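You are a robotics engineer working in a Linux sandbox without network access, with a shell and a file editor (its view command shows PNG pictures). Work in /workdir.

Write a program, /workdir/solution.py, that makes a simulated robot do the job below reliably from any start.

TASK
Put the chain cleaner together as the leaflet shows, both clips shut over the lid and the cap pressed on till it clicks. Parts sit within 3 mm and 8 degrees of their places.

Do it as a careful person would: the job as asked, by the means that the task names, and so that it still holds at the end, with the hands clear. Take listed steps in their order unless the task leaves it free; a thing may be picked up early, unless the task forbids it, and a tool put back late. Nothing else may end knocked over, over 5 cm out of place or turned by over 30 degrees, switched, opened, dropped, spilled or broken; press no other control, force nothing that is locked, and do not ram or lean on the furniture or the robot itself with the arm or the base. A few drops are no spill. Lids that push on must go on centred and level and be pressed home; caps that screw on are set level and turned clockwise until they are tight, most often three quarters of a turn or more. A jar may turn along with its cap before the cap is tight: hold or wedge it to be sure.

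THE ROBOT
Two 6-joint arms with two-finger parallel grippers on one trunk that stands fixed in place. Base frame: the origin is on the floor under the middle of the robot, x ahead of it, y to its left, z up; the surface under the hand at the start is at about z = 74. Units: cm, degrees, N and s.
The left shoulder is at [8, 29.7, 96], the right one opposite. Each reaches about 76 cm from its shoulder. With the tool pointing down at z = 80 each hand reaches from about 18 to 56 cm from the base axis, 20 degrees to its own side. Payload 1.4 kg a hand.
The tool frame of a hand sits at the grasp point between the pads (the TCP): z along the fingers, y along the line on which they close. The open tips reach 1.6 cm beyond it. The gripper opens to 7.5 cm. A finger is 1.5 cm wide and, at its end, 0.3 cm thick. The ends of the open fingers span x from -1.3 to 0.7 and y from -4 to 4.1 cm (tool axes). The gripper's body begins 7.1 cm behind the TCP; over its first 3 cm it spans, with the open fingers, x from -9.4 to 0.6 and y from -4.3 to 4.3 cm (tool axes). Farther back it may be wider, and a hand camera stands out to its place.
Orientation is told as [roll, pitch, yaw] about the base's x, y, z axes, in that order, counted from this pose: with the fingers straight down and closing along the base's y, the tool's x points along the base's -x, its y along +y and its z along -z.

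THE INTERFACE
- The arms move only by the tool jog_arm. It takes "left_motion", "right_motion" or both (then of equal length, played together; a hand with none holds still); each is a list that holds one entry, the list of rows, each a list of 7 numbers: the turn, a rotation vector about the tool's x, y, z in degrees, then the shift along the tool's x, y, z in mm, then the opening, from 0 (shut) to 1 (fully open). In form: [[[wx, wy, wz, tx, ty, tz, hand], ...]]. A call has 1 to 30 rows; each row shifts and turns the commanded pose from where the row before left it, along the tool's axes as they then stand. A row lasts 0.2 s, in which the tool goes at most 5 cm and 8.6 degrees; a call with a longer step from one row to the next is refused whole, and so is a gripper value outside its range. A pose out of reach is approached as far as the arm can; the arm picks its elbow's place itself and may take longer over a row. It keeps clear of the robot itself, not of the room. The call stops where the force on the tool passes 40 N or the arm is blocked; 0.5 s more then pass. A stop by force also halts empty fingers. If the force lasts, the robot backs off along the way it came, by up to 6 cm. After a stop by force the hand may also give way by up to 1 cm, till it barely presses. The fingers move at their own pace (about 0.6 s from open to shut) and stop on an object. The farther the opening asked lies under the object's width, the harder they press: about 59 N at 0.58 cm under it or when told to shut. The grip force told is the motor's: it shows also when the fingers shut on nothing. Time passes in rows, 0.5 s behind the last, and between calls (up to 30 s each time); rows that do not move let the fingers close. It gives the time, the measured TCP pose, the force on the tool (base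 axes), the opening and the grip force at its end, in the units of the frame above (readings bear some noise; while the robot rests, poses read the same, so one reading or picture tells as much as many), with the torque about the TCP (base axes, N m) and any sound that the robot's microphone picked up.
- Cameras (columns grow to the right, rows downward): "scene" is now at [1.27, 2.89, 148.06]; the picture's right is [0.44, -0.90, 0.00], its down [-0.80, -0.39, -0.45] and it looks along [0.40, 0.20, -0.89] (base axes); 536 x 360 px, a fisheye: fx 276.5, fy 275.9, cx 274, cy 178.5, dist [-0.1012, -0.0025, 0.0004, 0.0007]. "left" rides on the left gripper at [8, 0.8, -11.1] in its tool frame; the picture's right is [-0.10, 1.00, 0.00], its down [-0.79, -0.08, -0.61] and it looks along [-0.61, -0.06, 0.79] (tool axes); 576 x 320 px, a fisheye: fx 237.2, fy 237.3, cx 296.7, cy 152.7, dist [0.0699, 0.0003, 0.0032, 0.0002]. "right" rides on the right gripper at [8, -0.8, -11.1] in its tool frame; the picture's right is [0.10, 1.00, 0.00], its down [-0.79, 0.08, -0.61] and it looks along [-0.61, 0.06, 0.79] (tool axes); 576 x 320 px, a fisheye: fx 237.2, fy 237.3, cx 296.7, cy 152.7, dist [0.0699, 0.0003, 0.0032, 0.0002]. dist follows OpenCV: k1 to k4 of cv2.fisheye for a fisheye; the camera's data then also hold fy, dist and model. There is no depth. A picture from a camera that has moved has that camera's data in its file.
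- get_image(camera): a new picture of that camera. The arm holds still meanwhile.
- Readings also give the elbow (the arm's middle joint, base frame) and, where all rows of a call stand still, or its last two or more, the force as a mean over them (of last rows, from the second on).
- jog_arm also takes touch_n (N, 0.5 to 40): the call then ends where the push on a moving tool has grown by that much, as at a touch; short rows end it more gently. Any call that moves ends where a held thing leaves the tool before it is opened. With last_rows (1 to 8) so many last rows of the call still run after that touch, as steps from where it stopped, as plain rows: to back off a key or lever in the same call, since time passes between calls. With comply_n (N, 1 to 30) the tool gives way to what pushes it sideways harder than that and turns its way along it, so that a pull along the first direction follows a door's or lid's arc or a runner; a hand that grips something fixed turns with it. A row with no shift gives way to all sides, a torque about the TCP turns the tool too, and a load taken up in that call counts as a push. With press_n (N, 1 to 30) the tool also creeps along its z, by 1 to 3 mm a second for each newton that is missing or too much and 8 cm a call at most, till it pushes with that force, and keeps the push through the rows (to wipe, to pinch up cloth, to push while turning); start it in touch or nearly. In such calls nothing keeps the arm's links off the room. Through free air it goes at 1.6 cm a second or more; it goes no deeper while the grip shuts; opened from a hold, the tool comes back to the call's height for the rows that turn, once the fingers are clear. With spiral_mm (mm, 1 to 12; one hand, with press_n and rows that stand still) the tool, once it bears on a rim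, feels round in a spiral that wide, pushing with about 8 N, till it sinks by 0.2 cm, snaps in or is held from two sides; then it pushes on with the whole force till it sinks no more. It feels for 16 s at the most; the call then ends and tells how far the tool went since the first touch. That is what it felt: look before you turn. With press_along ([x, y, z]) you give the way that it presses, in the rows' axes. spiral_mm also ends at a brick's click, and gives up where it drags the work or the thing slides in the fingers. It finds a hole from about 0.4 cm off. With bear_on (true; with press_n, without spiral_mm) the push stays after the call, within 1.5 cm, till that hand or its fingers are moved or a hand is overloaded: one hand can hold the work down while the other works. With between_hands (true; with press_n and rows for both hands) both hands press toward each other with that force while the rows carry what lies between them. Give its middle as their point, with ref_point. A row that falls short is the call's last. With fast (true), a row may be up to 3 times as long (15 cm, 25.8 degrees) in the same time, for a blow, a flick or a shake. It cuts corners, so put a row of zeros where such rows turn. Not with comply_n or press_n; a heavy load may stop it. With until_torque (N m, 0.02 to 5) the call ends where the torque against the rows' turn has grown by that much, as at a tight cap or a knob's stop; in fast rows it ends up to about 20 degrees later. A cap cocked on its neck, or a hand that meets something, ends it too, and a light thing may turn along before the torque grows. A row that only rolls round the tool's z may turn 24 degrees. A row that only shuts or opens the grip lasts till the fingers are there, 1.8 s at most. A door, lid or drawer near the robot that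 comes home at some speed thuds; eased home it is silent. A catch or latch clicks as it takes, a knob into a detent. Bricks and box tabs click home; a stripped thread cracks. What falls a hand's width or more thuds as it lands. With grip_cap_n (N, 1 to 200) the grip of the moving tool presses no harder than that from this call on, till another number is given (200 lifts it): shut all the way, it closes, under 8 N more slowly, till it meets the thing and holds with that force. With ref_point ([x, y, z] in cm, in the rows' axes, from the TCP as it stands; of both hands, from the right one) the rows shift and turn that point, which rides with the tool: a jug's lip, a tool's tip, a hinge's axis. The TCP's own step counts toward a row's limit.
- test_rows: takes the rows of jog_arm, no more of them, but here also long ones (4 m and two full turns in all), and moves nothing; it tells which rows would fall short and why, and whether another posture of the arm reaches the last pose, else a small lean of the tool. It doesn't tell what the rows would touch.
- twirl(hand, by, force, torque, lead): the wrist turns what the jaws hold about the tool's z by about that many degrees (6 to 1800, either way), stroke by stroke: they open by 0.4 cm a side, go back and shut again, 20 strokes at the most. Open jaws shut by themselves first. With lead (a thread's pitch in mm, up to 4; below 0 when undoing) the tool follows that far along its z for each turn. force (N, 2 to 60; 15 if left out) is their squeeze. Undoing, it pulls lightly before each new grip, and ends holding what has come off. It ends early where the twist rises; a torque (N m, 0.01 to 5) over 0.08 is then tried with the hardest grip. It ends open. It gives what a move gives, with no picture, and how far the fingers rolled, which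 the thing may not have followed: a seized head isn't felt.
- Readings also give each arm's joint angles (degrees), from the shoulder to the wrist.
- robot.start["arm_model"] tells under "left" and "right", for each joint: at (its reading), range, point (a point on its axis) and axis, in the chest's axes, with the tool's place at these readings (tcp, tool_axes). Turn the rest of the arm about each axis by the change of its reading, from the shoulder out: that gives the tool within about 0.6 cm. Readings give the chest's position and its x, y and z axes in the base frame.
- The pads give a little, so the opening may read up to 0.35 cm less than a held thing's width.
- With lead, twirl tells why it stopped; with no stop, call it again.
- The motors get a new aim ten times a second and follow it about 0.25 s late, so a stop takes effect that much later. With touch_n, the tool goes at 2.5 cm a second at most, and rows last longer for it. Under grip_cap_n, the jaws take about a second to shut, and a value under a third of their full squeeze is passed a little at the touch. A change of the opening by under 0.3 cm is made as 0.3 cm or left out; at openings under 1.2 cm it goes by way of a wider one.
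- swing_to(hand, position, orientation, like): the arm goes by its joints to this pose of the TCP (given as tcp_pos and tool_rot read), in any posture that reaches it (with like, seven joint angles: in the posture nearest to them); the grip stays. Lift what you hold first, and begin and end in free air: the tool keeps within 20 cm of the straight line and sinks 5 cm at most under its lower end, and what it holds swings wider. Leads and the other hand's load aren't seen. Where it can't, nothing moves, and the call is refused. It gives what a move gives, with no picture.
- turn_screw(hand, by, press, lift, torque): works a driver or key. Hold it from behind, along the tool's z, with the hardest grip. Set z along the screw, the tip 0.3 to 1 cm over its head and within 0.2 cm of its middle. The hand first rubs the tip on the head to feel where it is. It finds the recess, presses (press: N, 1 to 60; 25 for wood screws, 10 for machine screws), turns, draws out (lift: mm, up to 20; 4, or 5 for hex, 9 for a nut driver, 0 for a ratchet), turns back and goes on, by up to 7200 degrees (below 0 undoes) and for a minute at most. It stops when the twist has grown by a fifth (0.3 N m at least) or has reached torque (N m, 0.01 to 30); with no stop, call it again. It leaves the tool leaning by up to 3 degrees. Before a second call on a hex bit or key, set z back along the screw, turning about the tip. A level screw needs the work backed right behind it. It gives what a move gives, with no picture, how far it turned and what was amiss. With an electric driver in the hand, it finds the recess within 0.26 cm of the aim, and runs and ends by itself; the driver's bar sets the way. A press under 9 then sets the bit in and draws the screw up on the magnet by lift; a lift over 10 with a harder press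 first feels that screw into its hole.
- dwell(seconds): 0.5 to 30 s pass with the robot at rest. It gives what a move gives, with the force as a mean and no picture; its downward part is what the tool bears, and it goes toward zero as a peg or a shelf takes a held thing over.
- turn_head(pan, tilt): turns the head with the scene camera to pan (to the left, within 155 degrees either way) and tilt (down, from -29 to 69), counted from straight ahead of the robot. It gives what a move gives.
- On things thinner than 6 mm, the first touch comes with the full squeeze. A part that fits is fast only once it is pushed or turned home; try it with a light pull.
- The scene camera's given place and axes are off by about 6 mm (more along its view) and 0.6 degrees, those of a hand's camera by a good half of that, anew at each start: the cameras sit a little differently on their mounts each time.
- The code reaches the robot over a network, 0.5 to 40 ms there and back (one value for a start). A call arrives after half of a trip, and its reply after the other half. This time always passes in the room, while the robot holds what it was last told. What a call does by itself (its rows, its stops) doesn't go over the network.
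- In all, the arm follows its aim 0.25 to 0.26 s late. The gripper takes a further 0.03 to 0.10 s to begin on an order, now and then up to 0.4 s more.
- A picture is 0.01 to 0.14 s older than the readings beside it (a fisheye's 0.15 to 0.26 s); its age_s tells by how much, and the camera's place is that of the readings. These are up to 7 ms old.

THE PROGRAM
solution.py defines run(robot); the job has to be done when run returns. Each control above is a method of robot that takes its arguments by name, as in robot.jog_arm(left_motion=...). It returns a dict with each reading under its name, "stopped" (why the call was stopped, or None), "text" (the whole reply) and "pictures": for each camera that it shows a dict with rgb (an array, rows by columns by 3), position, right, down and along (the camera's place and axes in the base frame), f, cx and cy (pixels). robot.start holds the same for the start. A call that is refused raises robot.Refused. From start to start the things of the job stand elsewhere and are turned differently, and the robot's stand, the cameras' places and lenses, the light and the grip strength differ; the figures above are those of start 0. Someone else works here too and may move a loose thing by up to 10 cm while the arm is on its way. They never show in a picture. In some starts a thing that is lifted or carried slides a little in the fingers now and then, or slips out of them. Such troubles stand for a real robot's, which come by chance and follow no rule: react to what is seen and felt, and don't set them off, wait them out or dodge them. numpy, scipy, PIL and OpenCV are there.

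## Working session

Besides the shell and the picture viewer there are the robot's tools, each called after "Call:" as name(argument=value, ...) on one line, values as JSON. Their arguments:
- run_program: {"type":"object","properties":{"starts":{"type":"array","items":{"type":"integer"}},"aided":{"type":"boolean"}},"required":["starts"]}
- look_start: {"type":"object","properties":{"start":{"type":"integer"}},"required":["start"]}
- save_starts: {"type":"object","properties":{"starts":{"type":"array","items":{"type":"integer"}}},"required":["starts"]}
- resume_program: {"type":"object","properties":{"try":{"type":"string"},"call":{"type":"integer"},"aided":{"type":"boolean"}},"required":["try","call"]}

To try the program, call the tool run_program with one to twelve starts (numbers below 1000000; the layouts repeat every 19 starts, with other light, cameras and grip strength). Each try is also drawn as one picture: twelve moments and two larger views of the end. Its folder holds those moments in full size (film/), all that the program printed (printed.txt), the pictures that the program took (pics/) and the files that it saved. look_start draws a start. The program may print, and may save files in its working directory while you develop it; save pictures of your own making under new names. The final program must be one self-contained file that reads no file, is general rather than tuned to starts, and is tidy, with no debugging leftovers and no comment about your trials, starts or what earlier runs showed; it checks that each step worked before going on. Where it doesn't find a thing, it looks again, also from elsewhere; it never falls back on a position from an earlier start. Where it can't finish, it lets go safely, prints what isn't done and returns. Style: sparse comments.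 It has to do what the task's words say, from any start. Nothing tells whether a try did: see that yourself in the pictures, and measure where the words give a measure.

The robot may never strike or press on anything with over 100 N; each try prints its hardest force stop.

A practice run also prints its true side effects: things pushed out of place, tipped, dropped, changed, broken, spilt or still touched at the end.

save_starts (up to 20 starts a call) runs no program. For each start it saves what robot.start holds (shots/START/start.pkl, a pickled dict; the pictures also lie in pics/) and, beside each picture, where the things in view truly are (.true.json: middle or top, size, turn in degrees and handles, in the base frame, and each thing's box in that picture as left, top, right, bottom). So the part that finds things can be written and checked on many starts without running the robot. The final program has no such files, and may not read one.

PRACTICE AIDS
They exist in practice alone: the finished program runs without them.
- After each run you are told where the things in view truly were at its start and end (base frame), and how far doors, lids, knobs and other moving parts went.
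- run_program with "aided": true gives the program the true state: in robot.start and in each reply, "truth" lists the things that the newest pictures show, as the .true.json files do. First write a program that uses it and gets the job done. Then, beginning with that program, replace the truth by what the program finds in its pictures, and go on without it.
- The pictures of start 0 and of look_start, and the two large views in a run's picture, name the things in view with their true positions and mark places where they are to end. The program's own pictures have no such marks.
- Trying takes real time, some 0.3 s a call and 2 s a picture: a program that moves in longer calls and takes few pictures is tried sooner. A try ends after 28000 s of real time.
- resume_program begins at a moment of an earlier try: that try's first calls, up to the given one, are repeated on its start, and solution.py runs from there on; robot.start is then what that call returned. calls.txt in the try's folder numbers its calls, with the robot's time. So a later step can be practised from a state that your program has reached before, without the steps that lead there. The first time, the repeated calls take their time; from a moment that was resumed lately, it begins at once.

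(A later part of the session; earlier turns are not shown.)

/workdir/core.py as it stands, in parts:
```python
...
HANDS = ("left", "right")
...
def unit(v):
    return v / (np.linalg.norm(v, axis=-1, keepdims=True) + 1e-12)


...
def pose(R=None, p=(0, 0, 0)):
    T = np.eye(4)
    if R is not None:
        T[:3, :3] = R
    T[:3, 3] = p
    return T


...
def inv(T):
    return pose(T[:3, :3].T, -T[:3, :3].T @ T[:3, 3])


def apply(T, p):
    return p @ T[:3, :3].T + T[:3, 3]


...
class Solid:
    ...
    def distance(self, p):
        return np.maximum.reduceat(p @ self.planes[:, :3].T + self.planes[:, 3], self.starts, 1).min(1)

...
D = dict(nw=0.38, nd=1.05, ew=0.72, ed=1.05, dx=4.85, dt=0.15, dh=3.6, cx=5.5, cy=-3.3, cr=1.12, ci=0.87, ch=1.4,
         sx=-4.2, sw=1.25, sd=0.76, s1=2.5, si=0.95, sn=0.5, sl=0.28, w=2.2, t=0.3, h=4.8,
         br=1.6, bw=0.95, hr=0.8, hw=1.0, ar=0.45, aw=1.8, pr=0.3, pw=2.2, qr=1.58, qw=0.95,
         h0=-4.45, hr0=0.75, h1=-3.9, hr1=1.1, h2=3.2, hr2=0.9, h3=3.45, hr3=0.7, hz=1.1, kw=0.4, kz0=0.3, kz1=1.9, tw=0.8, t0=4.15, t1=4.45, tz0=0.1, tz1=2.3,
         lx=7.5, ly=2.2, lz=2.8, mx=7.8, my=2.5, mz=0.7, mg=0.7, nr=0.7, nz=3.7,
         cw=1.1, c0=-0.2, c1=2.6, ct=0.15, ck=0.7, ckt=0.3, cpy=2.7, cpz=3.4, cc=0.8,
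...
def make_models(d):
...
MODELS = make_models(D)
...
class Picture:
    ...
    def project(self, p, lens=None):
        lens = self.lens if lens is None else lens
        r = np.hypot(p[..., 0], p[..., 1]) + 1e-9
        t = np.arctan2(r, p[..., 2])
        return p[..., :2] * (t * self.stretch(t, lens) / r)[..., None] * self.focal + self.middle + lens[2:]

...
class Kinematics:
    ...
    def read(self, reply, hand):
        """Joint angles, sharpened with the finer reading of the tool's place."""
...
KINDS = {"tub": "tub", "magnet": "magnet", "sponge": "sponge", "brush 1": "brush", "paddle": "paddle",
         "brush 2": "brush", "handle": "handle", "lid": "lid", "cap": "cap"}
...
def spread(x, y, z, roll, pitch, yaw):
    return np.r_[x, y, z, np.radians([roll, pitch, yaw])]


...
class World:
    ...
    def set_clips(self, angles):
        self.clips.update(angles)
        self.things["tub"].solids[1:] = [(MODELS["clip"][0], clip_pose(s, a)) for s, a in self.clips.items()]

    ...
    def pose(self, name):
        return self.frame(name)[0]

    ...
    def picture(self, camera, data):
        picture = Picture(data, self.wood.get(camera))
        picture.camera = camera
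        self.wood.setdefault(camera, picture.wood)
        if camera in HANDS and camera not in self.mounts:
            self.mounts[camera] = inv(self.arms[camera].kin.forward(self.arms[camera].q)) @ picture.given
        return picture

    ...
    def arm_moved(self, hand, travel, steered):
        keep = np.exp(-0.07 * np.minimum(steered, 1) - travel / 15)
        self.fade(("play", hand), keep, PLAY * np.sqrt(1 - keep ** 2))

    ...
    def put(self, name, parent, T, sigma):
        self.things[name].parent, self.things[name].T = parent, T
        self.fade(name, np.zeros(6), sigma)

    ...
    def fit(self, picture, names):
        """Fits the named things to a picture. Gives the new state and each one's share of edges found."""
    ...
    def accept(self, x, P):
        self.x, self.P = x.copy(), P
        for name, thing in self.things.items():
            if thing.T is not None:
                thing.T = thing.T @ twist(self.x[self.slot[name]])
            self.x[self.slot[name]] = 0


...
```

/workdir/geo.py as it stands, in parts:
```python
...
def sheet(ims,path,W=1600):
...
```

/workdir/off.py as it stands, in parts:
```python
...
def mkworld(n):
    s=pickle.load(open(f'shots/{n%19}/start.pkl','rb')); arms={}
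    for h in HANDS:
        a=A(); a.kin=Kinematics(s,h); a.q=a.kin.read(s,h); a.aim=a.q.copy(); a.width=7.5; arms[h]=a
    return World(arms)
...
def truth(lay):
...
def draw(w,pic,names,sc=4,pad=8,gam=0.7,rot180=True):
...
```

```bash
cd /workdir && cat src/g_world.py src/h_rig.py dev.py off.py
```

```text
# ---------------------------------------------------------------- what is where

KINDS = {"tub": "tub", "magnet": "magnet", "sponge": "sponge", "brush 1": "brush", "paddle": "paddle",
         "brush 2": "brush", "handle": "handle", "lid": "lid", "cap": "cap"}
REST = {"brush": 1.65, "paddle": 1.65}
PERIOD = {"tub": 360, "handle": 360, "magnet": 0, "cap": 0}
PLAY = np.array([0.12, 0.1, 0.1, 0.2, 0.15, 0.15])


def spread(x, y, z, roll, pitch, yaw):
    return np.r_[x, y, z, np.radians([roll, pitch, yaw])]


def clip_pose(side, angle):
    return shift(D["cc"], side * D["cpy"], D["cpz"]) @ turn(z=90 - 90 * side) @ turn(x=-angle)


class Thing:
    def __init__(self, kind):
        self.kind, self.parent, self.T = kind, None, None
        self.solids = [(solid, np.eye(4)) for solid in MODELS[kind]]
        self.rest = REST.get(kind, 0.0)

    def on_table(self, x, y, yaw):
        return shift(x, y, TABLE + self.rest) @ turn(z=yaw)


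class World:
    """Kalman filter over the errors of arms and cameras and the poses of the things."""

    def __init__(self, arms):
        self.arms, self.things = arms, {name: Thing(kind) for name, kind in KINDS.items()}
        self.mounts, self.wood, self.clips = {}, {}, {}
        lens = np.array([0.004, 0.002, 0.8, 0.8])
        blocks = {("mount", "scene"): spread(0.6, 0.6, 0.9, 0.6, 0.6, 0.6), ("lens", "scene"): lens}
        for hand in HANDS:
            blocks["arm", hand] = np.r_[[2.0] * 6, 0.1, 0.15, 0.5, 0.08, 0.03, 0.03, 0.06, 0.06, 0.05]
            blocks["play", hand], blocks["lens", hand] = PLAY, lens
            blocks["base", hand] = spread(0.15, 0.15, 0.15, 0.2, 0.2, 0.2)
            blocks["mount", hand] = spread(0.35, 0.35, 0.5, 0.4, 0.4, 0.4)
        blocks.update({name: np.zeros(6) for name in self.things})
        ends = np.cumsum([len(b) for b in blocks.values()])
        self.slot = {key: slice(end - len(b), end) for (key, b), end in zip(blocks.items(), ends)}
        self.P = np.diag(np.concatenate(list(blocks.values())) ** 2)
        self.x = np.zeros(len(self.P))
        for hand in HANDS:
            self.x[self.slot["arm", hand]][9:] = (-0.35, -0.05, -0.03, -0.15, -0.17, -0.1)
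        self.set_clips({1: 80, -1: 80})

    def set_clips(self, angles):
        self.clips.update(angles)
        self.things["tub"].solids[1:] = [(MODELS["clip"][0], clip_pose(s, a)) for s, a in self.clips.items()]

    def factors(self, hand, q, lag):
        return np.c_[np.eye(6), np.diag(self.arms[hand].kin.gravity(q))[:, 1:4], np.diag(lag.clip(-2.5, 2.5))]

    def joint_error(self, hand, q, lag, x=None):
        x = self.x if x is None else x
        return self.factors(hand, q, lag) @ x[self.slot["arm", hand]] + x[self.slot["play", hand]]

    def base(self, hand, x=None):
        foot = shift(*self.arms[hand].kin.foot, 92)
        return foot @ twist((self.x if x is None else x)[self.slot["base", hand]]) @ inv(foot), foot

    def frame(self, name, x=None):
        """Pose of a hand or a thing, and how the state moves it."""
        x = self.x if x is None else x
        if name is None:
            return np.eye(4), np.zeros((6, len(x)))
        if name in self.things:
            thing = self.things[name]
            T, J = self.frame(thing.parent, x)
            T = T @ thing.T @ twist(x[self.slot[name]])
            J[:, self.slot[name]] = adjoint(T)
            return T, J
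        arm = self.arms[name]
        A = self.factors(name, arm.q, arm.aim - arm.q)
        q = arm.q + A @ x[self.slot["arm", name]] + x[self.slot["play", name]]
        base, foot = self.base(name, x)
        J = np.zeros((6, len(x)))
        J[:, self.slot["play", name]] = arm.kin.jacobian(q, np.zeros(3))
        J[:, self.slot["arm", name]] = J[:, self.slot["play", name]] @ A
        J[:, self.slot["base", name]] = adjoint(foot)
        return base @ arm.kin.forward(q), J

    def pose(self, name):
        return self.frame(name)[0]

    def camera(self, picture, x=None):
        x = self.x if x is None else x
        name = picture.camera
        T, J = self.frame(None if name == "scene" else name, x)
        T = T @ (picture.given if name == "scene" else self.mounts[name]) @ twist(x[self.slot["mount", name]])
        J[:, self.slot["mount", name]] = adjoint(T)
        picture.lens = x[self.slot["lens", name]]
        return T, J

    def picture(self, camera, data):
        picture = Picture(data, self.wood.get(camera))
        picture.camera = camera
        self.wood.setdefault(camera, picture.wood)
        if camera in HANDS and camera not in self.mounts:
            self.mounts[camera] = inv(self.arms[camera].kin.forward(self.arms[camera].q)) @ picture.given
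        return picture

    def fade(self, key, keep, sigma):
        s = self.slot[key]
        self.x[s] *= keep
        self.P[s] *= keep[:, None]
        self.P[:, s] *= keep
        self.P[s, s] += np.diag(sigma ** 2)

    def arm_moved(self, hand, travel, steered):
        keep = np.exp(-0.07 * np.minimum(steered, 1) - travel / 15)
        self.fade(("play", hand), keep, PLAY * np.sqrt(1 - keep ** 2))

    def loosen(self, name, sigma):
        self.fade(name, np.ones(6), sigma)

    def put(self, name, parent, T, sigma):
        self.things[name].parent, self.things[name].T = parent, T
        self.fade(name, np.zeros(6), sigma)

    def hand_over(self, name, parent):
        """Lets a thing ride with another parent, from where it is now."""
        (T, J), (B, JB) = self.frame(name), self.frame(parent)
        F = np.eye(len(self.x))
        F[self.slot[name]] = adjoint(inv(T)) @ (J - JB)
        self.P = F @ self.P @ F.T
        self.things[name].parent, self.things[name].T = parent, inv(B) @ T

    def bodies(self, x=None):
        """Every solid whose place is known: owner, solid, pose and Jacobian."""
        out = []
        for name, thing in self.things.items():
            if thing.T is not None:
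                T, J = self.frame(name, x)
                out += [(name, solid, T @ local, J) for solid, local in thing.solids]
        for hand, arm in self.arms.items():
            T, J = self.frame(hand, x)
            out += [(hand, MODELS[part][0], T @ shift(y=side * arm.width / 2), J)
                    for part, side in (("finger+", 1), ("finger-", -1), ("palm", 0))]
        return out

    @staticmethod
    def visible(picture, camera, bodies, k, creases=True):
        """Edge points of body k in view: place, outward direction, whether against another colour."""
        _, solid, T, _ = bodies[k]
        eye = camera[:3, 3]
        p, out, outline = solid.edges(apply(inv(T), eye), creases and solid.colour in ("blue", "grey", "metal"))
        spacing = 0.17 * picture.focal[0] / np.linalg.norm(apply(T, solid.centre) - eye)
        keep = picture.shows(picture.project(apply(inv(camera) @ T, p)))
        keep &= np.arange(len(p)) % max(1, int(2 / spacing)) == 0
        p, out, outline = p[keep], out[keep], outline[keep]
        gap = 0.17 * 2 / spacing
        rays = np.concatenate([apply(T, p + d * out) - eye for d in (0, gap, -gap)])
        hidden, same = np.zeros(len(p), bool), np.zeros(len(p), bool)
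        for j, (_, other, B, _) in enumerate(bodies):
            t = other.hit(apply(inv(B), eye), rays @ B[:3, :3]).reshape(3, -1)
            if other.colour == "clear" and j != k:
                hidden |= (t[0] < 1) & (solid.colour != "blue") | (np.isinf(t[1]) != np.isinf(t[2]))
                continue
            hidden |= (t[0] < 1) | (t[1] < 0.98) | ((t[2] < 0.98) & (j != k))
            if other.colour == solid.colour:
                same |= np.isfinite(t[1])
        hidden |= same & (solid.colour not in ("blue", "grey", "yellow") or not creases)
        return p[~hidden], out[~hidden], (outline & ~same)[~hidden]

    @staticmethod
    def image_of(picture, T, p, out):
        uv = picture.project(apply(T, p))
        return uv, unit(picture.project(apply(T, p + 0.01 * out)) - uv)

    def slide(self, picture, camera, bodies, which, window):
        """The shift in the picture that fits the outlines of these bodies best, and its score."""
        window, total, count = int(window), 0, 0
        for k in which:
            _, solid, T, _ = bodies[k]
            p, out, _ = self.visible(picture, camera, bodies, k, creases=False)
            uv, normal = self.image_of(picture, inv(camera) @ T, p, out)
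            like = np.pad(picture.likeness(solid.colour), window + 2)
            patches = np.lib.stride_tricks.sliding_window_view(like, (2 * window + 1,) * 2)
            inner, outer = (np.rint(uv + 2 + d * normal).astype(int).T for d in (-1.3, 1.6))
            total = total + (patches[inner[1], inner[0]] * (1 - patches[outer[1], outer[0]])).sum(0)
            count += len(p)
        if count < 6:
            return np.zeros(2), 0.0, count
        d = np.mgrid[-window:window + 1, -window:window + 1]
        best = np.unravel_index((total * np.exp(-0.15 * (d * d).sum(0) / window ** 2)).argmax(), total.shape)
        return np.array(best[::-1], float) - window, total[best] / count, count

    def rows(self, picture, view, body, p, normal):
        """Image of edge points, and how the state moves them along their normals."""
        (camera, JC), (_, _, T, J) = view, body
        spot = apply(T, p)
        local = apply(inv(camera), spot)
        uv = picture.project(local)
        pull = np.stack([((picture.project(local + 1e-3 * e) - uv) * normal).sum(1) for e in np.eye(3)], 1) * 1e3
        pull = pull @ camera[:3, :3].T
        rows = np.c_[pull, np.cross(spot, pull)] @ (J - JC)
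        for i, e in enumerate(np.eye(4), self.slot["lens", picture.camera].start):
            rows[:, i] = ((picture.project(local, picture.lens + 1e-3 * e) - uv) * normal).sum(1) * 1e3
        return uv, rows

    def fit(self, picture, names):
        """Fits the named things to a picture. Gives the new state and each one's share of edges found."""
        x, seen, offsets = self.x, {}, {}
        view, bodies = self.camera(picture), self.bodies()
        groups = {name: [k for k, b in enumerate(bodies) if b[0] == name and b[1].colour] for name in names}
        for name, which in groups.items():
            centre = np.tile(bodies[which[0]][1].centre, (2, 1))
            rows = self.rows(picture, view, bodies[which[0]], centre, np.eye(2))[1]
            doubt = np.sqrt(np.diag(rows @ self.P @ rows.T).max())
            window = np.clip(3 * doubt + 3, 0, 45)
            offsets[name] = self.slide(picture, view[0], bodies, which, window)[0] if doubt > 0.8 else np.zeros(2)
        for n, reach in enumerate((5, 4, 3, 2, 1.5, 1.5)):
            view, bodies, found = self.camera(picture, x), self.bodies(x), {}
            for name, which in groups.items():
                parts = []
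                for k in which:
                    if n in (0, 1, 3):
                        seen[k] = self.visible(picture, view[0], bodies, k, creases=n > 2)
                    p, out, outline = seen[k]
                    if len(p):
                        normal = self.image_of(picture, inv(view[0]) @ bodies[k][2], p, out)[1]
                        uv, rows = self.rows(picture, view, bodies[k], p, normal)
                        lead = offsets[name] * (n == 0)
                        miss, weight = picture.find_edges(uv + lead, normal, reach, bodies[k][1].colour, outline)
                        parts.append((rows, miss + normal @ lead, weight, outline, normal, uv))
                if parts:
                    found[name] = [np.concatenate(column) for column in zip(*parts)]
            new, P = self.solve(x, found, reach, trust=n == 0)
            x, step = new, new - x
        share = {name: (0.0, 0) for name in names}
        for name, (rows, miss, weight, outline, *_) in found.items():
            good = (weight > 0.2) & (np.abs(miss - rows @ step) < 1)
            share[name] = (good[outline].sum() / (outline.sum() + 3), int(good.sum()))
        self.found = found
        return x, P, share

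    def solve(self, x, found, reach, trust):
        step = np.zeros(len(x))
        for n in range(3):
            H, g = np.zeros_like(self.P), np.zeros(len(x))
            for rows, miss, weight, outline, normal, _ in found.values():
                if n or not trust:
                    weight = weight / (1 + ((miss - rows @ step) / (0.3 * reach)) ** 2) ** (1 + (n > 0))
                weight = weight * np.where(outline, 1, 0.5)
                weight = weight / (0.3 * reach) ** 2 / (1 + weight.sum() / 80)
                # Blur swells or shifts a whole outline; that must not pass for distance.
                bias = np.c_[0.25 * outline, 0.1 * normal]
                B, R = bias * weight[:, None], rows * weight[:, None]
                R -= B @ np.linalg.solve(np.eye(3) + bias.T @ B, B.T @ rows)
                H += R.T @ rows
                g += R.T @ miss
            P = np.linalg.solve(np.eye(len(x)) + self.P @ H, self.P)
            step = self.x - x + P @ (g + H @ (x - self.x))
        return x + step, (P + P.T) / 2

    def accept(self, x, P):
        self.x, self.P = x.copy(), P
        for name, thing in self.things.items():
            if thing.T is not None:
                thing.T = thing.T @ twist(self.x[self.slot[name]])
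            self.x[self.slot[name]] = 0


# ---------------------------------------------------------------- moving and looking

PARK = np.array([-45, -5, 100, 85, 90, 0.0])
OPEN = 7.5


class Stopped(Failed):
    """A move ended early."""


class Arm:
    def __init__(self, start, hand):
        self.kin = Kinematics(start, hand)
        self.q = self.kin.read(start, hand)
        self.aim, self.width, self.opening = self.q.copy(), start[hand + "_gripper_width"], OPEN
        # How far each joint trails its command, moving down (row 0) and up (row 1) in angle.
        self.lag = np.array([[-0.5, -1.9, -1.1, -1.3, -1.1, -1.0], [0.5, 1.5, 1.0, 1.2, 1.1, 1.0]])


def between(A, B, step=1.0, angle=4.0):
    r, d = rotvec(A[:3, :3].T @ B[:3, :3]), B[:3, 3] - A[:3, 3]
    n = int(max(np.linalg.norm(d) / step, np.degrees(np.linalg.norm(r)) / angle)) + 1
    return [pose(A[:3, :3] @ rot(r * t), A[:3, 3] + d * t) for t in np.arange(1, n + 1) / n]


class Rig:
    def __init__(self, robot):
        self.robot = robot
        self.arms = {hand: Arm(robot.start, hand) for hand in HANDS}
        self.world = World(self.arms)
        self.reply, self.still, self.heard = robot.start, True, ""

    def note(self, reply):
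        self.reply = reply
        self.heard += " ".join(line for line in reply["text"].split("\n") if "sound" in line)
        for hand, arm in self.arms.items():
            q = arm.kin.read(reply, hand)
            self.world.arm_moved(hand, np.maximum(np.abs(q - arm.q) - 0.06, 0), 0)
            arm.q, arm.width = q, reply[hand + "_gripper_width"]

    def send(self, hand, aims, opening=None, pause=0, **options):
        """Plays joint commands as rows of tool steps."""
        arm = self.arms[hand]
        arm.opening = arm.opening if opening is None else float(np.clip(opening, 0, OPEN))
        aims = np.clip([arm.aim] + list(aims), arm.kin.low + 0.3, arm.kin.high - 0.3)
        poses = [arm.kin.forward(arm.aim)]
        for aim in aims[1:]:
            poses += between(poses[-1], arm.kin.forward(aim), 4.5, 8)
        steps = [inv(a) @ b for a, b in zip(poses, poses[1:])] + [np.eye(4)] * pause
        rows = [[*map(float, np.r_[np.degrees(rotvec(s[:3, :3])), 10 * s[:3, 3]]), arm.opening / OPEN] for s in steps]
        self.world.arm_moved(hand, 0, np.abs(np.diff(aims, axis=0)).sum(0))
        arm.aim, self.still = aims[-1], pause >= 2
        for i in range(0, len(rows), 30):
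            self.note(self.robot.jog_arm(**{hand + "_motion": [rows[i:i + 30]]}, **options))
            if self.reply["stopped"] or "out of reach" in self.reply["text"]:
                arm.aim, self.still = arm.q.copy(), False
                raise Stopped(f"the {hand} arm stopped: {self.reply['stopped'] or 'out of reach'}")

    def joints(self, hand):
        """True joint angles as far as they are known."""
        arm = self.arms[hand]
        return arm.q + self.world.joint_error(hand, arm.q, arm.aim - arm.q)

    def solve(self, hand, T, margin=0.0):
        """True joint angles for a true pose, or None where the readings could not get there."""
        kin = self.arms[hand].kin
        q = kin.inverse(inv(self.world.base(hand)[0]) @ T, -6)
        if q is None:
            return None
        read = q - self.world.joint_error(hand, q, np.zeros(6))
        free = (read > kin.low + 1.5 + margin) & (read < kin.high - 1.5 - margin)
        return q if free.all() and read[2] > 23 + 2 * margin else None

    def follow(self, hand, path, opening=None, pause=2, free=True, **options):
        """Leads the true joints along a path, with each command ahead by the joint's friction."""
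        arm = self.arms[hand]
        at, aim, aims = self.joints(hand), arm.aim.copy(), []
        way, run = np.zeros(6, int), np.zeros(6)
        for q in path:
            go = np.abs(q - at) > 0.12
            up = (q > at).astype(int)
            run = np.where(go, np.abs(q - at) + run * (up == way), run)
            way, at = np.where(go, up, way), np.where(go, q, at)
            lag = arm.lag[way, np.arange(6)]
            aim = np.where(go, q - self.world.joint_error(hand, q, lag) + lag, aim)
            aims.append(aim)
        self.send(hand, aims, opening, pause, **options)
        for j in np.flatnonzero(free & (run > 0.7)):
            arm.lag[way[j], j] += 0.3 * np.clip(arm.aim[j] - arm.q[j] - arm.lag[way[j], j], -0.8, 0.8)

    def line(self, hand, goals, step=0.8, **options):
        """Moves the tool straight from goal to goal."""
        poses = [self.world.pose(hand)]
        for goal in goals:
            poses += between(poses[-1], goal, step, 4 * step)
        path = [self.solve(hand, T, -1) for T in poses[1:]]
        if path[-1] is None:
            raise Failed(f"the {hand} hand cannot reach there")
        self.follow(hand, [q for q in path if q is not None], **options)

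    def sweep(self, hand, goals, **options):
        """Moves by the joints, easing in and out."""
        kin, path = self.arms[hand].kin, [self.joints(hand)]
        for goal in goals:
            start = path[-1]
            n = int(1.3 * max(len(between(kin.forward(start), kin.forward(goal), 3.0, 7)), np.abs(goal - start).max() / 7)) + 1
            t = np.arange(1, n + 1) / n
            path += list(start + np.outer(t - np.sin(2 * np.pi * t) / (4 * np.pi), goal - start))
        self.follow(hand, path[1:], **options)

    def grip(self, hand, opening, force=None):
        options = {} if force is None else {"grip_cap_n": force}
        self.send(hand, [], opening, pause=4 if force is None else 8, **options)

    def turn_head(self, pan, tilt):
        self.note(self.robot.turn_head(pan=pan, tilt=tilt))
        self.still = False

    def look(self, camera):
        if not self.still:
            self.note(self.robot.dwell(seconds=0.5))
            self.still = True
        return self.world.picture(camera, self.robot.get_image(camera=camera)["pictures"][camera])


import pickle as _pk, time as _time, traceback as _tb
LOG = []
_f = None
def say(*a):
    global _f
    if _f is None: _f = open('log.txt', 'w')
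    np.set_printoptions(precision=2, suppress=True, linewidth=200)
    print(*a, file=_f); _f.flush()
def _snap(w):
    return dict(x=w.x.copy(), P=w.P.astype(np.float32), arms={h: (a.q.copy(), a.aim.copy(), a.width) for h, a in w.arms.items()},
                things={n: (t.parent, None if t.T is None else t.T.copy()) for n, t in w.things.items()}, clips=dict(w.clips), wood=dict(w.wood), mounts=dict(w.mounts))
class Spy:
    def __init__(s, r): s.r = r; s.start = r.start; s.Refused = r.Refused; s.n = 0; s.truth = r.start.get('truth'); s.rig = None
    def __getattr__(s, k):
        def call(**kw):
            rep = getattr(s.r, k)(**kw); s.n += 1
            if k == 'get_image':
                s.truth = rep.get('truth'); s.last = len(LOG)
                LOG.append(('pic', kw['camera'], rep['pictures'][kw['camera']], _snap(s.rig.world), s.truth, s.n))
            else:
                extra = [l for l in rep['text'].split('\n') if not l.startswith(('left_', 'right_', 'time', 'chest', 'head'))]
                if rep['stopped'] or any(extra): say('   [%d] %s' % (s.n, k), rep['stopped'], ' | '.join(extra)[:300])
                LOG.append(('go', k, {a: b for a, b in rep.items() if a not in ('pictures', 'truth', 'text')}, {h: a.aim.copy() for h, a in s.rig.arms.items()}, s.n))
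            return rep
        return call
_TR = {'cleaner tub': 'tub', 'round magnet': 'magnet', 'sponge': 'sponge', 'brush': 'brush', 'paddle': 'paddle', 'cleaner lid': 'lid', 'black handle': 'handle', 'filler': 'cap'}
def true_things(lay):
    out = {}; b = 0
    for t in lay or []:
        for k, v in _TR.items():
            if k in t['name']:
                if v == 'brush': b += 1; v = f'brush {b}'
                T = shift(*t['centre'][:2], t['foot_top_z'][0] + REST.get(KINDS[v], 0)) @ turn(z=t['yaw'])
                out[v] = T @ shift(y=1.1) if v == 'tub' else T
    return out
def save(): _pk.dump(LOG, open('log.pkl', 'wb'))
import time,pickle,sys,importlib
from core import *
import core
np.set_printoptions(precision=2,suppress=True,linewidth=190)
class A: pass
def mkworld(n):
    s=pickle.load(open(f'shots/{n%19}/start.pkl','rb')); arms={}
    for h in HANDS:
        a=A(); a.kin=Kinematics(s,h); a.q=a.kin.read(s,h); a.aim=a.q.copy(); a.width=7.5; arms[h]=a
    return World(arms)
def replay(run,n,w):
    for e in pickle.load(open(f'runs/{run}_start{n}/log.pkl','rb')):
        if e[0]=='go':
            a=w.arms[e[1]]; q=a.kin.read(e[3],e[1]); u=a.kin.inverse(e[2])
            if u is None or np.abs(u-q).max()>4: u=q
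            w.arm_moved(e[1],np.abs(q-a.q),np.abs(u-a.aim)); a.q,a.aim=q,u; a.width=e[3][e[1]+'_gripper_width']
        elif e[0]=='pic': yield w.picture(e[1],e[2]),e[4]
TR={'cleaner tub':'tub','round magnet':'magnet','sponge':'sponge','brush':'brush','paddle':'paddle','cleaner lid':'lid','black handle':'handle','filler':'cap'}
def truth(lay):
    out={};b=0
    for t in lay:
        for k,v in TR.items():
            if k in t['name']:
                if v=='brush': b+=1; v=f'brush {b}'
                T=shift(*t['centre'][:2],74+REST.get(KINDS[v],0))@turn(z=t['yaw'])
                out[v]=T@shift(y=1.1) if v=='tub' else T
    return out
LAY=pickle.load(open('lay.pkl','rb'))
def draw(w,pic,names,sc=4,pad=8,gam=0.7,rot180=True):
    cam=w.camera(pic)[0]; B=w.bodies(); im=cv2.resize((255*(pic.rgb[...,::-1]/255.).clip(0,1)**gam).astype(np.uint8),None,fx=sc,fy=sc,interpolation=cv2.INTER_CUBIC); U=[]
    for k,b in enumerate(B):
        if b[0] in names and b[1].colour:
            p,o,ol=w.visible(pic,cam,B,k); uv=pic.project(apply(inv(cam)@b[2],p)); U.append(uv)
            for u,l in zip((uv+.5)*sc-.5,ol): cv2.circle(im,(int(round(u[0])),int(round(u[1]))),1 if sc>3 else 0,(0,255,0) if l else (0,200,255),-1)
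    U=np.concatenate(U) if U else []
    if len(U) and pad is not None:
        a=(np.maximum(U.min(0)-pad,0).astype(int)*sc).astype(int); b=((U.max(0)+pad).astype(int)*sc).astype(int); im=im[a[1]:b[1],a[0]:b[0]]
    elif pad is not None: return im[:0]
    return cv2.rotate(im,cv2.ROTATE_180) if rot180 and pic.camera!='scene' else im
from geo import sheet
```

```bash
cd /workdir && cat exp.py && for s in 0 17; do echo == $s; grep -v "joints allow a turn" runs/013_start$s/log.txt | cut -c1-330 | tail -n 32| grep -v '^  *[~^]' ; done; cat t8.py
```

```text
def run(robot):
    spy=Spy(robot); r=Rig(spy); spy.rig=r; w=r.world
    try:
        for h in HANDS: r.sweep(h,[PARK])
        r.turn_head(10,55); r.look('scene'); tr=true_things(spy.truth)
        rng=np.random.default_rng(1)
        for h in HANDS:
            foot=r.arms[h].kin.foot; r.sweep(h,[PARK*[0,1,1,1,1,1]]); r.look(h)
            for name in ['tub']*14+[n for n in tr if n!='tub']*3+['tub']*3:
                c=tr[name][:3,3]; az=np.degrees(np.arctan2(*(c[:2]-foot)[::-1]))
                for i in range(60):
                    R=turn(z=az+rng.uniform(-35,35))@turn(y=-rng.uniform(-10,45))@turn(z=rng.uniform(-100,100))@pose(DOWN)
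                    T=shift(*c)@R@shift(-rng.uniform(2,5),rng.uniform(-2,2),-rng.uniform(6,13))
                    low=min(T[2,3]-1.6,apply(T,np.array([[9,0,-11],[-9.6,5,-3.7],[-9.6,-5,-3.7]]))[:,2].min()-2)
                    q=r.solve(h,T,4)
                    if q is not None and low>TABLE+7.5 and T[0,3]<58: break
                else: continue
                up=r.solve(h,shift(z=5)@w.pose(h)),r.solve(h,shift(z=5)@T)
                r.sweep(h,[u for u in up if u is not None]+[q],opening=rng.choice([7.5,7.5,5,3,1.6]),pause=3); r.look(h)
                say(h,name,r.joints(h)-q,r.arms[h].aim-r.arms[h].q)
            up=r.solve(h,shift(z=8)@w.pose(h))
            r.sweep(h,([up] if up is not None else [])+[PARK*[0,1,1,1,1,1],PARK])
    except Exception: say(_tb.format_exc())
    save()
== 0
left handle [-0.49  0.51 -0.48  0.16 -0.25 -0.3 ] [-0.23  0.9   1.48 -1.93 -0.81  1.1 ]
left cap [ 0.11  0.02  0.01 -0.02  0.13  0.13] [ 0.3   1.22  1.15 -1.81  0.87 -1.11]
left tub [ 0.26 -0.04  0.07  0.25  0.01  0.27] [-0.67  1.27  1.08 -2.04  0.94  0.66]
left tub [-0.2  -0.06 -0.19  0.08  0.22 -0.6 ] [-0.39  1.3   1.32 -1.95 -1.16 -0.49]
left tub [-0.09 -0.02  0.39 -0.4  -0.03 -0.08] [ 0.43  1.28  0.81 -1.56 -1.   -0.79]
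right tub [ 0.33 -0.    0.64  0.02 -0.08  0.03] [ 0.31  1.5   0.41 -1.31 -1.03  0.97]
right tub [ 0.03  0.06 -0.54  0.42 -0.17 -0.29] [ 0.46  1.44 -0.58  0.81  1.1  -0.58]
right tub [-0.09  0.35  0.42 -0.16 -0.08 -0.04] [ 0.48 -2.07  0.44 -1.16 -1.01 -0.73]
right tub [ 0.03 -0.16  0.35 -0.02 -0.11  0.23] [ 0.39  1.64  0.38 -1.24  1.1   0.78]
right tub [-0.08 -0.43  0.44 -0.21  0.08 -0.26] [ 0.51  1.94 -1.38  1.24 -1.13 -0.51]
right tub [0.1  0.18 0.01 0.12 0.05 0.17] [-0.59  1.48  0.61 -1.36 -1.12 -0.84]
right tub [-0.09  0.19  0.18  0.01  0.02  0.22] [-0.39  1.42  0.45 -1.3   1.01  0.72]
right tub [-0.06  0.13 -0.2   0.53  0.07 -0.31] [ 0.51  1.42  0.76 -1.75  0.97 -0.45]
right tub [ 0.08 -0.1   0.09 -0.22 -0.07  0.05] [ 0.42  1.6   0.54 -1.23  1.07 -0.69]
right tub [-0.03 -0.14 -0.17  0.38 -0.2  -0.15] [ 0.49  1.67  0.76 -1.7   1.2  -0.52]
right tub [ 0.15 -0.02 -0.29  0.25  0.18  0.19] [-0.6   1.6   0.93 -1.69 -1.24 -0.71]
right tub [ 0.23  0.09 -0.25  0.14  0.11  0.3 ] [ 0.3   1.5   0.98 -1.66  0.98 -0.91]
right tub [ 0.27 -0.15  0.07  0.06 -0.02  0.02] [ 0.22  1.7   0.73 -1.63 -1.11 -0.75]
Traceback (most recent call last):
  File "solution.py", line 855, in run
    r.sweep(h,[u for u in up if u is not None]+[q],opening=rng.choice([7.5,7.5,5,3,1.6]),pause=3); r.look(h)
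  File "solution.py", line 784, in sweep
    self.follow(hand, path[1:], **options)
  File "solution.py", line 762, in follow
    self.send(hand, aims, opening, pause, **options)
  File "solution.py", line 732, in send
    raise Stopped(f"the {hand} arm stopped: {self.reply['stopped'] or 'out of reach'}")
<run_path>.Stopped: the right arm stopped: out of reach

== 17
left brush 2 [-0.45 -0.36 -0.18  0.1  -0.26 -0.52] [-0.1   1.87  0.12 -0.75 -0.65 -0.27]
left lid [ 0.46  0.64  0.35 -0.89  0.48  0.41] [ 0.09  1.02 -0.34  0.08 -1.21  0.24]
left handle [ 0.11  0.31 -1.15  1.66  0.05 -0.02] [-0.41  1.15  1.01 -1.9   0.83 -0.57]
left cap [ 0.17 -0.19 -0.41  0.73  0.14  0.2 ] [ 0.21  1.54  0.53 -1.33  0.74  0.32]
left magnet [-0.28  0.2  -0.65  0.67 -0.19  0.15] [ 0.5   1.23  0.89 -1.47 -0.77 -0.72]
left sponge [ 0.08 -0.36  0.5  -0.37  0.06  0.25] [ 0.29  1.7  -0.04 -0.74 -0.9  -0.85]
left brush 1 [-0.64 -0.04 -0.03  0.3  -0.29 -0.67] [ 0.11  1.5   0.32 -1.22  1.08  1.06]
left paddle [ 0.28 -0.06  0.39 -0.24  0.16  0.24] [ 0.13  1.53 -0.07 -0.83  0.76 -0.92]
left brush 2 [ 0.13  0.26 -1.12  0.61  0.17  0.22] [-0.31  1.24  1.28 -1.51 -1.03  0.43]
left lid [ 0.14  0.08 -0.46  0.21  0.12  0.06] [ 0.17  1.34  0.88 -1.32  0.75  0.52]
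left handle [-0.03  0.19  0.19  0.12 -0.2  -0.52] [-0.22  1.21  0.38 -1.29 -0.76 -0.29]
left cap [-0.41 -0.2   0.01  0.17 -0.11  0.17] [ 0.55  1.53  0.5  -1.37  0.92 -0.77]
left magnet [-0.09 -0.57  0.34 -0.27 -0.18 -0.09] [ 0.4   1.94  0.17 -1.03 -0.72  0.63]
left sponge [ 0.47 -0.35  0.19 -0.14  0.1   0.03] [-0.59  1.8   0.22 -1.07 -0.92  0.55]
left brush 1 [-0.27  0.23 -0.47  0.52 -0.29 -0.03] [-0.14  1.41  0.81 -1.61 -0.61 -0.64]
left paddle [ 0.    0.65 -0.13 -0.29  0.    0.18] [ 0.35 -2.21  0.61 -1.04  0.85  0.41]
left brush 2 [ 0.02 -0.07  0.55 -0.5  -0.18 -0.08] [-0.29  1.64 -0.01 -0.78  0.9   0.59]
left lid [-0.03  0.34 -0.5   0.75  0.08  0.14] [ 0.37  1.27 -0.65  0.6  -0.77 -0.79]
Traceback (most recent call last):
  File "solution.py", line 855, in run
    r.sweep(h,[u for u in up if u is not None]+[q],opening=rng.choice([7.5,7.5,5,3,1.6]),pause=3); r.look(h)
  File "solution.py", line 784, in sweep
    self.follow(hand, path[1:], **options)
  File "solution.py", line 762, in follow
    self.send(hand, aims, opening, pause, **options)
  File "solution.py", line 732, in send
    raise Stopped(f"the {hand} arm stopped: {self.reply['stopped'] or 'out of reach'}")
<run_path>.Stopped: the left arm stopped: out of reach

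from off import *
ims=[]
for n in (0,16):
    w=mkworld(n); tr=truth(LAY[n])
    for k,T in tr.items(): w.put(k,None,T,spread(.04,.04,0,0,0,.4))
    for i,(pic,_) in enumerate(replay('005',n,w)):
        if i<2: w.accept(*w.fit(pic,['left'])[:2])
        t=time.time(); x,P,sh=w.fit(pic,['left','tub']); w.accept(x,P)
        f=w.found.get('tub'); r=np.median(np.abs(f[1][f[2]>.3])) if f else 0
        print(i,{k:(round(v[0],2),v[1]) for k,v in sh.items()},round(r,2),w.x[w.slot['play','left']],round(time.time()-t,2)) if i%4==0 else 0
        if i in (3,15): ims.append(draw(w,pic,['tub','left'],3))
    for k in ('arm','base','mount','lens'): print(k,w.x[w.slot[k,'left']]*(1 if k=='arm' else [100,100,1,1] if k=='lens' else [1,1,1,57,57,57]))
sheet(ims,'tmp/m.png',2000)
```

```bash
cd /workdir && cat >> off.py <<'E'

def restore(w,snap,full=False):
    for h,(q,aim,wd) in snap['arms'].items():
        a=w.arms[h]; w.arm_moved(h,np.abs(q-a.q),np.abs(aim-getattr(a,'aim',aim))); a.q,a.aim,a.width=q,aim,wd
    if full:
        w.x,w.P=snap['x'].copy(),snap['P'].astype(float); w.wood=dict(snap['wood']); w.mounts=dict(snap['mounts']); w.set_clips(snap['clips'])
        for n,(p,T) in snap['things'].items(): w.things[n].parent,w.things[n].T=p,T
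def load(run,n): return pickle.load(open(f'runs/{run}_start{n}/log.pkl','rb'))
def pics(run,n,w,full=False):
    for e in load(run,n):
        if e[0]=='pic':
            restore(w,e[3],full); yield w.picture(e[1],e[2]),e[4],e[5]
E
cat > t9.py <<'E'
from off import *
for n in (0,6,17):
    L=load('013',n); w=mkworld(n)
    for e in L[-3:]:
        if e[0]=='go':
            for h in HANDS: print(n,h,e[3][h],w.arms[h].kin.read(e[2],h))
    print(w.arms['left'].kin.low,w.arms['left'].kin.high)
E
python3 t9.py; for s in 0 6 17; do grep -n "reach" runs/013_start$s/log.txt | head -2 | cut -c1-400; done
```

```text
0 left [-45.665  -6.934  98.867  86.346  88.81   -0.811] [-44.893  -6.314  99.289  85.616  90.037  -0.696]
0 right [ 69.311  44.73   84.04   31.679  97.196 -78.617] [ 69.088  43.034  83.307  33.306  98.311 -77.87 ]
0 left [-45.665  -6.934  98.867  86.346  88.81   -0.811] [-44.893  -6.314  99.289  85.616  90.037  -0.696]
0 right [ 78.671  41.69   96.078   9.993 121.725 -25.182] [ 78.344  38.286  93.561  16.445 120.507 -25.756]
[-148.  -88.    2.  -88.    2. -118.] [173. 118. 175.  88. 178. 118.]
6 left [-45.172  -6.617 100.814  86.559  89.241  -0.785] [-45.013  -6.188 100.081  85.892  90.106  -0.209]
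6 right [ 75.308  38.531  95.567  13.251 117.958  -1.313] [ 75.219  37.53   94.507  14.621 117.396  -0.194]
6 left [-45.172  -6.617 100.814  86.559  89.241  -0.785] [-45.013  -6.188 100.081  85.892  90.106  -0.209]
6 right [ 79.367  45.255  89.177  16.392 120.806 -50.389] [ 79.04   42.052  86.785  21.725 120.012 -49.944]
[-148.  -88.    2.  -88.    2. -118.] [173. 118. 175.  88. 178. 118.]
17 left [45.458 58.052 48.697 77.242 90.415 18.398] [45.087 56.787 49.345 76.645 91.187 19.187]
17 right [-45.675  -6.995 101.03   86.38   88.785  -1.1  ] [-45.488  -5.952  99.872  85.704  89.79   -0.594]
17 left [-19.642 -25.121 156.35   25.167  87.427  11.762] [-16.869 -28.397 141.474  42.545  88.249  12.493]
17 right [-45.675  -6.995 101.03   86.38   88.785  -1.1  ] [-45.478  -5.945  99.865  85.698  89.785  -0.588]
[-148.  -88.    2.  -88.    2. -118.] [173. 118. 175.  88. 178. 118.]
123:   [128] jog_arm None right hand out of reach, approached as far as the arm can: row 17 (row 17: the arm would meet the robot's body; short by 0.6 cm and 0.0 degrees) | right joints allow a turn about the tool's z of: [40.0, -10.0]
135:    raise Stopped(f"the {hand} arm stopped: {self.reply['stopped'] or 'out of reach'}")
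119:   [124] jog_arm None right hand out of reach, approached as far as the arm can: row 16 (row 16: the arm would meet the robot's body; short by 0.7 cm and 0.0 degrees) | right joints allow a turn about the tool's z of: [170.0, 0.0]
131:    raise Stopped(f"the {hand} arm stopped: {self.reply['stopped'] or 'out of reach'}")
83:   [87] jog_arm None left hand out of reach, approached as far as the arm can: row 18 (row 18: the arm would meet the robot's body; short by 0.6 cm and 1.0 degrees) | left joints allow a turn about the tool's z of: [0.0, -110.0]
95:    raise Stopped(f"the {hand} arm stopped: {self.reply['stopped'] or 'out of reach'}")
```

```bash
cd /workdir && cat > shp.py <<'E'
"""shape refinement: EKF with shape parameters in the state"""
from off import *
from scipy.spatial import cKDTree
import json,os
def setD(d):
    core.D.update(d); core.MODELS.update(make_models(core.D))
def shape_jac(keys):
    base=core.MODELS; out={}
    pert={k:make_models({**core.D,k:core.D[k]+0.003}) for k in keys}
    for name,sols in base.items():
        for i,s in enumerate(sols):
            if not s.colour: continue
            G=np.zeros((len(s.points),3,len(keys)))
            P=[s.points-0.03*unit(b-a*(a*b).sum(1,keepdims=True))+0.006*a for a,b in ((s.n1,s.n2),(s.n2,s.n1))]
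            A=np.linalg.pinv(np.stack([s.n1,s.n2],1))
            for j,k in enumerate(keys):
                o=pert[k][name][i]
                if np.allclose(o.corners,s.corners): continue
                d=np.stack([(s.distance(p)-o.distance(p))/0.003 for p in P],1)
                G[:,:,j]=np.einsum('nij,nj->ni',A,d).clip(-2,2)
            out[id(s)]=(cKDTree(s.points),G)
    return out
class SW(World):
    def extend(s,keys,G,P0,x0):
        n=len(s.x); s.keys,s.G=keys,G; s.slot['shape']=slice(n,n+len(keys)); s.x=np.r_[s.x,x0]
        P=np.zeros((len(s.x),)*2); P[:n,:n]=s.P; P[n:,n:]=P0; s.P=P
    def bodies(s,x=None):
        s._x=s.x if x is None else x; return super().bodies(x)
    def rows(s,pic,view,body,p,normal):
        uv,rows=super().rows(pic,view,body,p,normal)
        tree,G=s.G[id(body[1])]; d,i=tree.query(p); g=G[i]*(d<0.05)[:,None,None]
        C=inv(view[0])@body[2]
        pull=np.stack([((pic.project(apply(C,p+1e-3*e))-uv)*normal).sum(1) for e in np.eye(3)],1)*1e3
        rs=np.einsum('ni,nij->nj',pull,g); rows[:,s.slot['shape']]=rs
        return uv+normal*(rs@s._x[s.slot['shape']])[:,None],rows
def go(n,keys=None,G=None,P0=None,x0=None,cb=None,run='013'):
    w=mkworld(n)
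    if keys: w.__class__=SW; w.extend(keys,G,P0,x0)
    last={}
    for pic,tr,k in pics(run,n,w):
        for nm,T in (dev_true(tr) if pic.camera=='scene' else {}).items():
            w.put(nm,None,T,spread(.03,.03,.03 if nm in('brush 1','brush 2','paddle') else 0.003,.1,.1,.4)); last[nm]=T
        for nm,T in dev_true(tr).items():
            if 'brush' not in nm and nm in last and np.abs(T-last[nm]).max()>.2: w.put(nm,None,T,spread(.03,.03,0,0,0,.4)); last[nm]=T
        names=[nm for nm,t in w.things.items() if t.T is not None]
        if pic.camera!='scene':
            if not hasattr(w,pic.camera): setattr(w,pic.camera,1); w.accept(*w.fit(pic,[pic.camera])[:2])
            names=[nm for nm in names if np.linalg.norm(w.pose(nm)[:3,3]-pic.given[:3,3])<40]+[pic.camera]
        x,P,sh=w.fit(pic,names); w.accept(x,P)
        if cb: cb(w,pic,sh,k)
    return w
dev_true=lambda t: truth(t or [])
if __name__=='__main__':
    best={}
    def cb(w,pic,sh,k):
        if pic.camera=='scene': return
        for nm,(s,c) in sh.items():
            if nm in w.things:
                d=np.linalg.norm(w.pose(nm)[:3,3]-pic.given[:3,3])
                if d<24 and nm in w.found and len(w.found[nm][0])>25: best.setdefault(KINDS[nm],[]).append((d,s,draw(w,pic,[nm],5 if nm in('tub','lid') else 8)))
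    for n in (0,17):
        w=go(n,cb=cb)
        for h in HANDS:
            for k in ('arm','base','mount','lens'): print(n,h,k,w.x[w.slot[k,h]]*(1 if k=='arm' else [100,100,1,1] if k=='lens' else [1,1,1,57,57,57]))
    for k,v in best.items(): print(k,len(v),np.round([a[1] for a in v],2)); v.sort(key=lambda a:a[0])
    pickle.dump(best,open('tmp/best.pkl','wb'))
E
grep -n "def sheet" -A14 geo.py; time python3 shp.py
```

```text
108:def sheet(ims,path,W=1600):
109-    ims=[i for i in ims if i.size]; rows=[[]]
110-    for i in ims:
111-        if rows[-1] and sum(j.shape[1] for j in rows[-1])+i.shape[1]>W: rows.append([])
112-        rows[-1].append(i[:,:W])
113-    out=[]
114-    for r in rows:
115-        H=max(i.shape[0] for i in r); x=np.hstack([cv2.copyMakeBorder(i,0,H-i.shape[0],0,0,0) for i in r])
116-        out.append(cv2.copyMakeBorder(x,0,0,0,W-x.shape[1],0))
117-    cv2.imwrite(path,np.vstack(out))
118-
119-def inner(pic,T,sol,K,mask=None):
120-    c=inv(T)[:3,3]; sol.outline(c,0.004); sil=sol.last
121-    sol.creases(c); idx=np.setdiff1d(sol.last,sil); p=sol.p[idx]
122-    uv=pic.proj(app(T,p)); t=pic.proj(app(T,p+0.01*sol.t[idx]))-uv; t/=np.linalg.norm(t,axis=1)[:,None]+1e-9; n=t[:,::-1]*[1,-1]
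0 left arm [-1.216 -1.323 -0.153  1.63  -2.774  2.036  0.081  0.23   0.201 -0.301 -0.049 -0.045 -0.112 -0.207 -0.004]
0 left base [ 0.689  0.226 -0.452  0.3   -0.756  0.012]
0 left mount [ 0.28   0.179 -0.487  0.349  0.113  0.234]
0 left lens [-0.518  0.012 -0.992 -0.294]
0 right arm [-0.191  0.904 -0.521  0.769  0.123  1.19  -0.033  0.204 -0.928 -0.374 -0.052 -0.031 -0.116 -0.196 -0.039]
0 right base [ 0.003 -0.256 -0.283 -0.098 -0.557 -0.002]
0 right mount [-0.091  0.17   0.82   0.221 -0.272 -0.431]
0 right lens [-0.269 -0.093 -0.379 -0.247]
17 left arm [-0.017 -0.153 -0.162  1.634  0.353 -1.863  0.015  0.138  0.024 -0.502 -0.066 -0.046 -0.131 -0.204 -0.034]
17 left base [ 0.725 -0.191 -0.285  0.038 -0.502  0.   ]
17 left mount [-0.071  0.581  0.325 -0.341  0.062 -0.136]
17 left lens [-0.184  0.    -0.985 -0.194]
17 right arm [ 0.    0.    0.    0.    0.    0.    0.    0.    0.   -0.35 -0.05 -0.03 -0.15 -0.17 -0.1 ]
17 right base [0. 0. 0. 0. 0. 0.]
17 right mount [0. 0. 0. 0. 0. 0.]
17 right lens [0. 0. 0. 0.]
tub 52 [0.66 0.53 0.67 0.63 0.66 0.69 0.59 0.55 0.49 0.43 0.73 0.68 0.61 0.1  0.63 0.54 0.65 0.65 0.74 0.42 0.63 0.72 0.67 0.49 0.77 0.64 0.75 0.75 0.7  0.64 0.75 0.61 0.74
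 0.76 0.71 0.62 0.83 0.71 0.48 0.65 0.69 0.77 0.56 0.58 0.52 0.53 0.74 0.66 0.93 0.79 0.64 0.64]
handle 10 [0.54 0.46 0.39 0.26 0.28 0.45 0.55 0.55 0.53 0.57]
cap 24 [0.95 0.93 0.91 0.93 0.76 0.6  0.95 0.89 0.95 0.77 0.88 0.55 0.94 0.93 0.92 0.69 0.91 0.8  0.91 0.88 0.91 0.95 0.95 0.92]
paddle 22 [0.67 0.64 0.56 0.45 0.8  0.71 0.65 0.65 0.54 0.49 0.56 0.77 0.5  0.57 0.52 0.64 0.44 0.85 0.75 0.83 0.8  0.86]
sponge 10 [0.74 0.39 0.54 0.79 0.38 0.52 0.56 0.35 0.82 0.86]
brush 21 [0.69 0.74 0.65 0.79 0.69 0.78 0.72 0.61 0.73 0.68 0.84 0.76 0.73 0.92 0.77 0.76 0.71 0.8  0.79 0.68 0.84]
magnet 5 [0.85 0.72 0.83 0.64 0.74]
lid 11 [0.92 0.92 0.91 0.9  0.73 0.85 0.84 0.93 0.81 0.67 0.76]
real	0m37.746s
user	1m11.517s
sys	0m1.389s
```

```bash
cd /workdir && cat > t10.py <<'E'
from off import *
b=pickle.load(open('tmp/best.pkl','rb'))
sheet([b[k][i][2] for k,I in (('brush',(0,2,4)),('paddle',(0,2,4)),('cap',(0,2)),('magnet',(0,1)),('sponge',(0,1))) for i in I],'tmp/m.png',1800)
sheet([b[k][i][2] for k,I in (('handle',(0,1,3)),('lid',(0,1,3))) for i in I],'tmp/m2.png',1800)
sheet([b[k][i][2] for k,I in (('tub',(0,2,5,7)),) for i in I],'tmp/m3.png',1900)
E
python3 t10.py
```

```text
(no output)
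```

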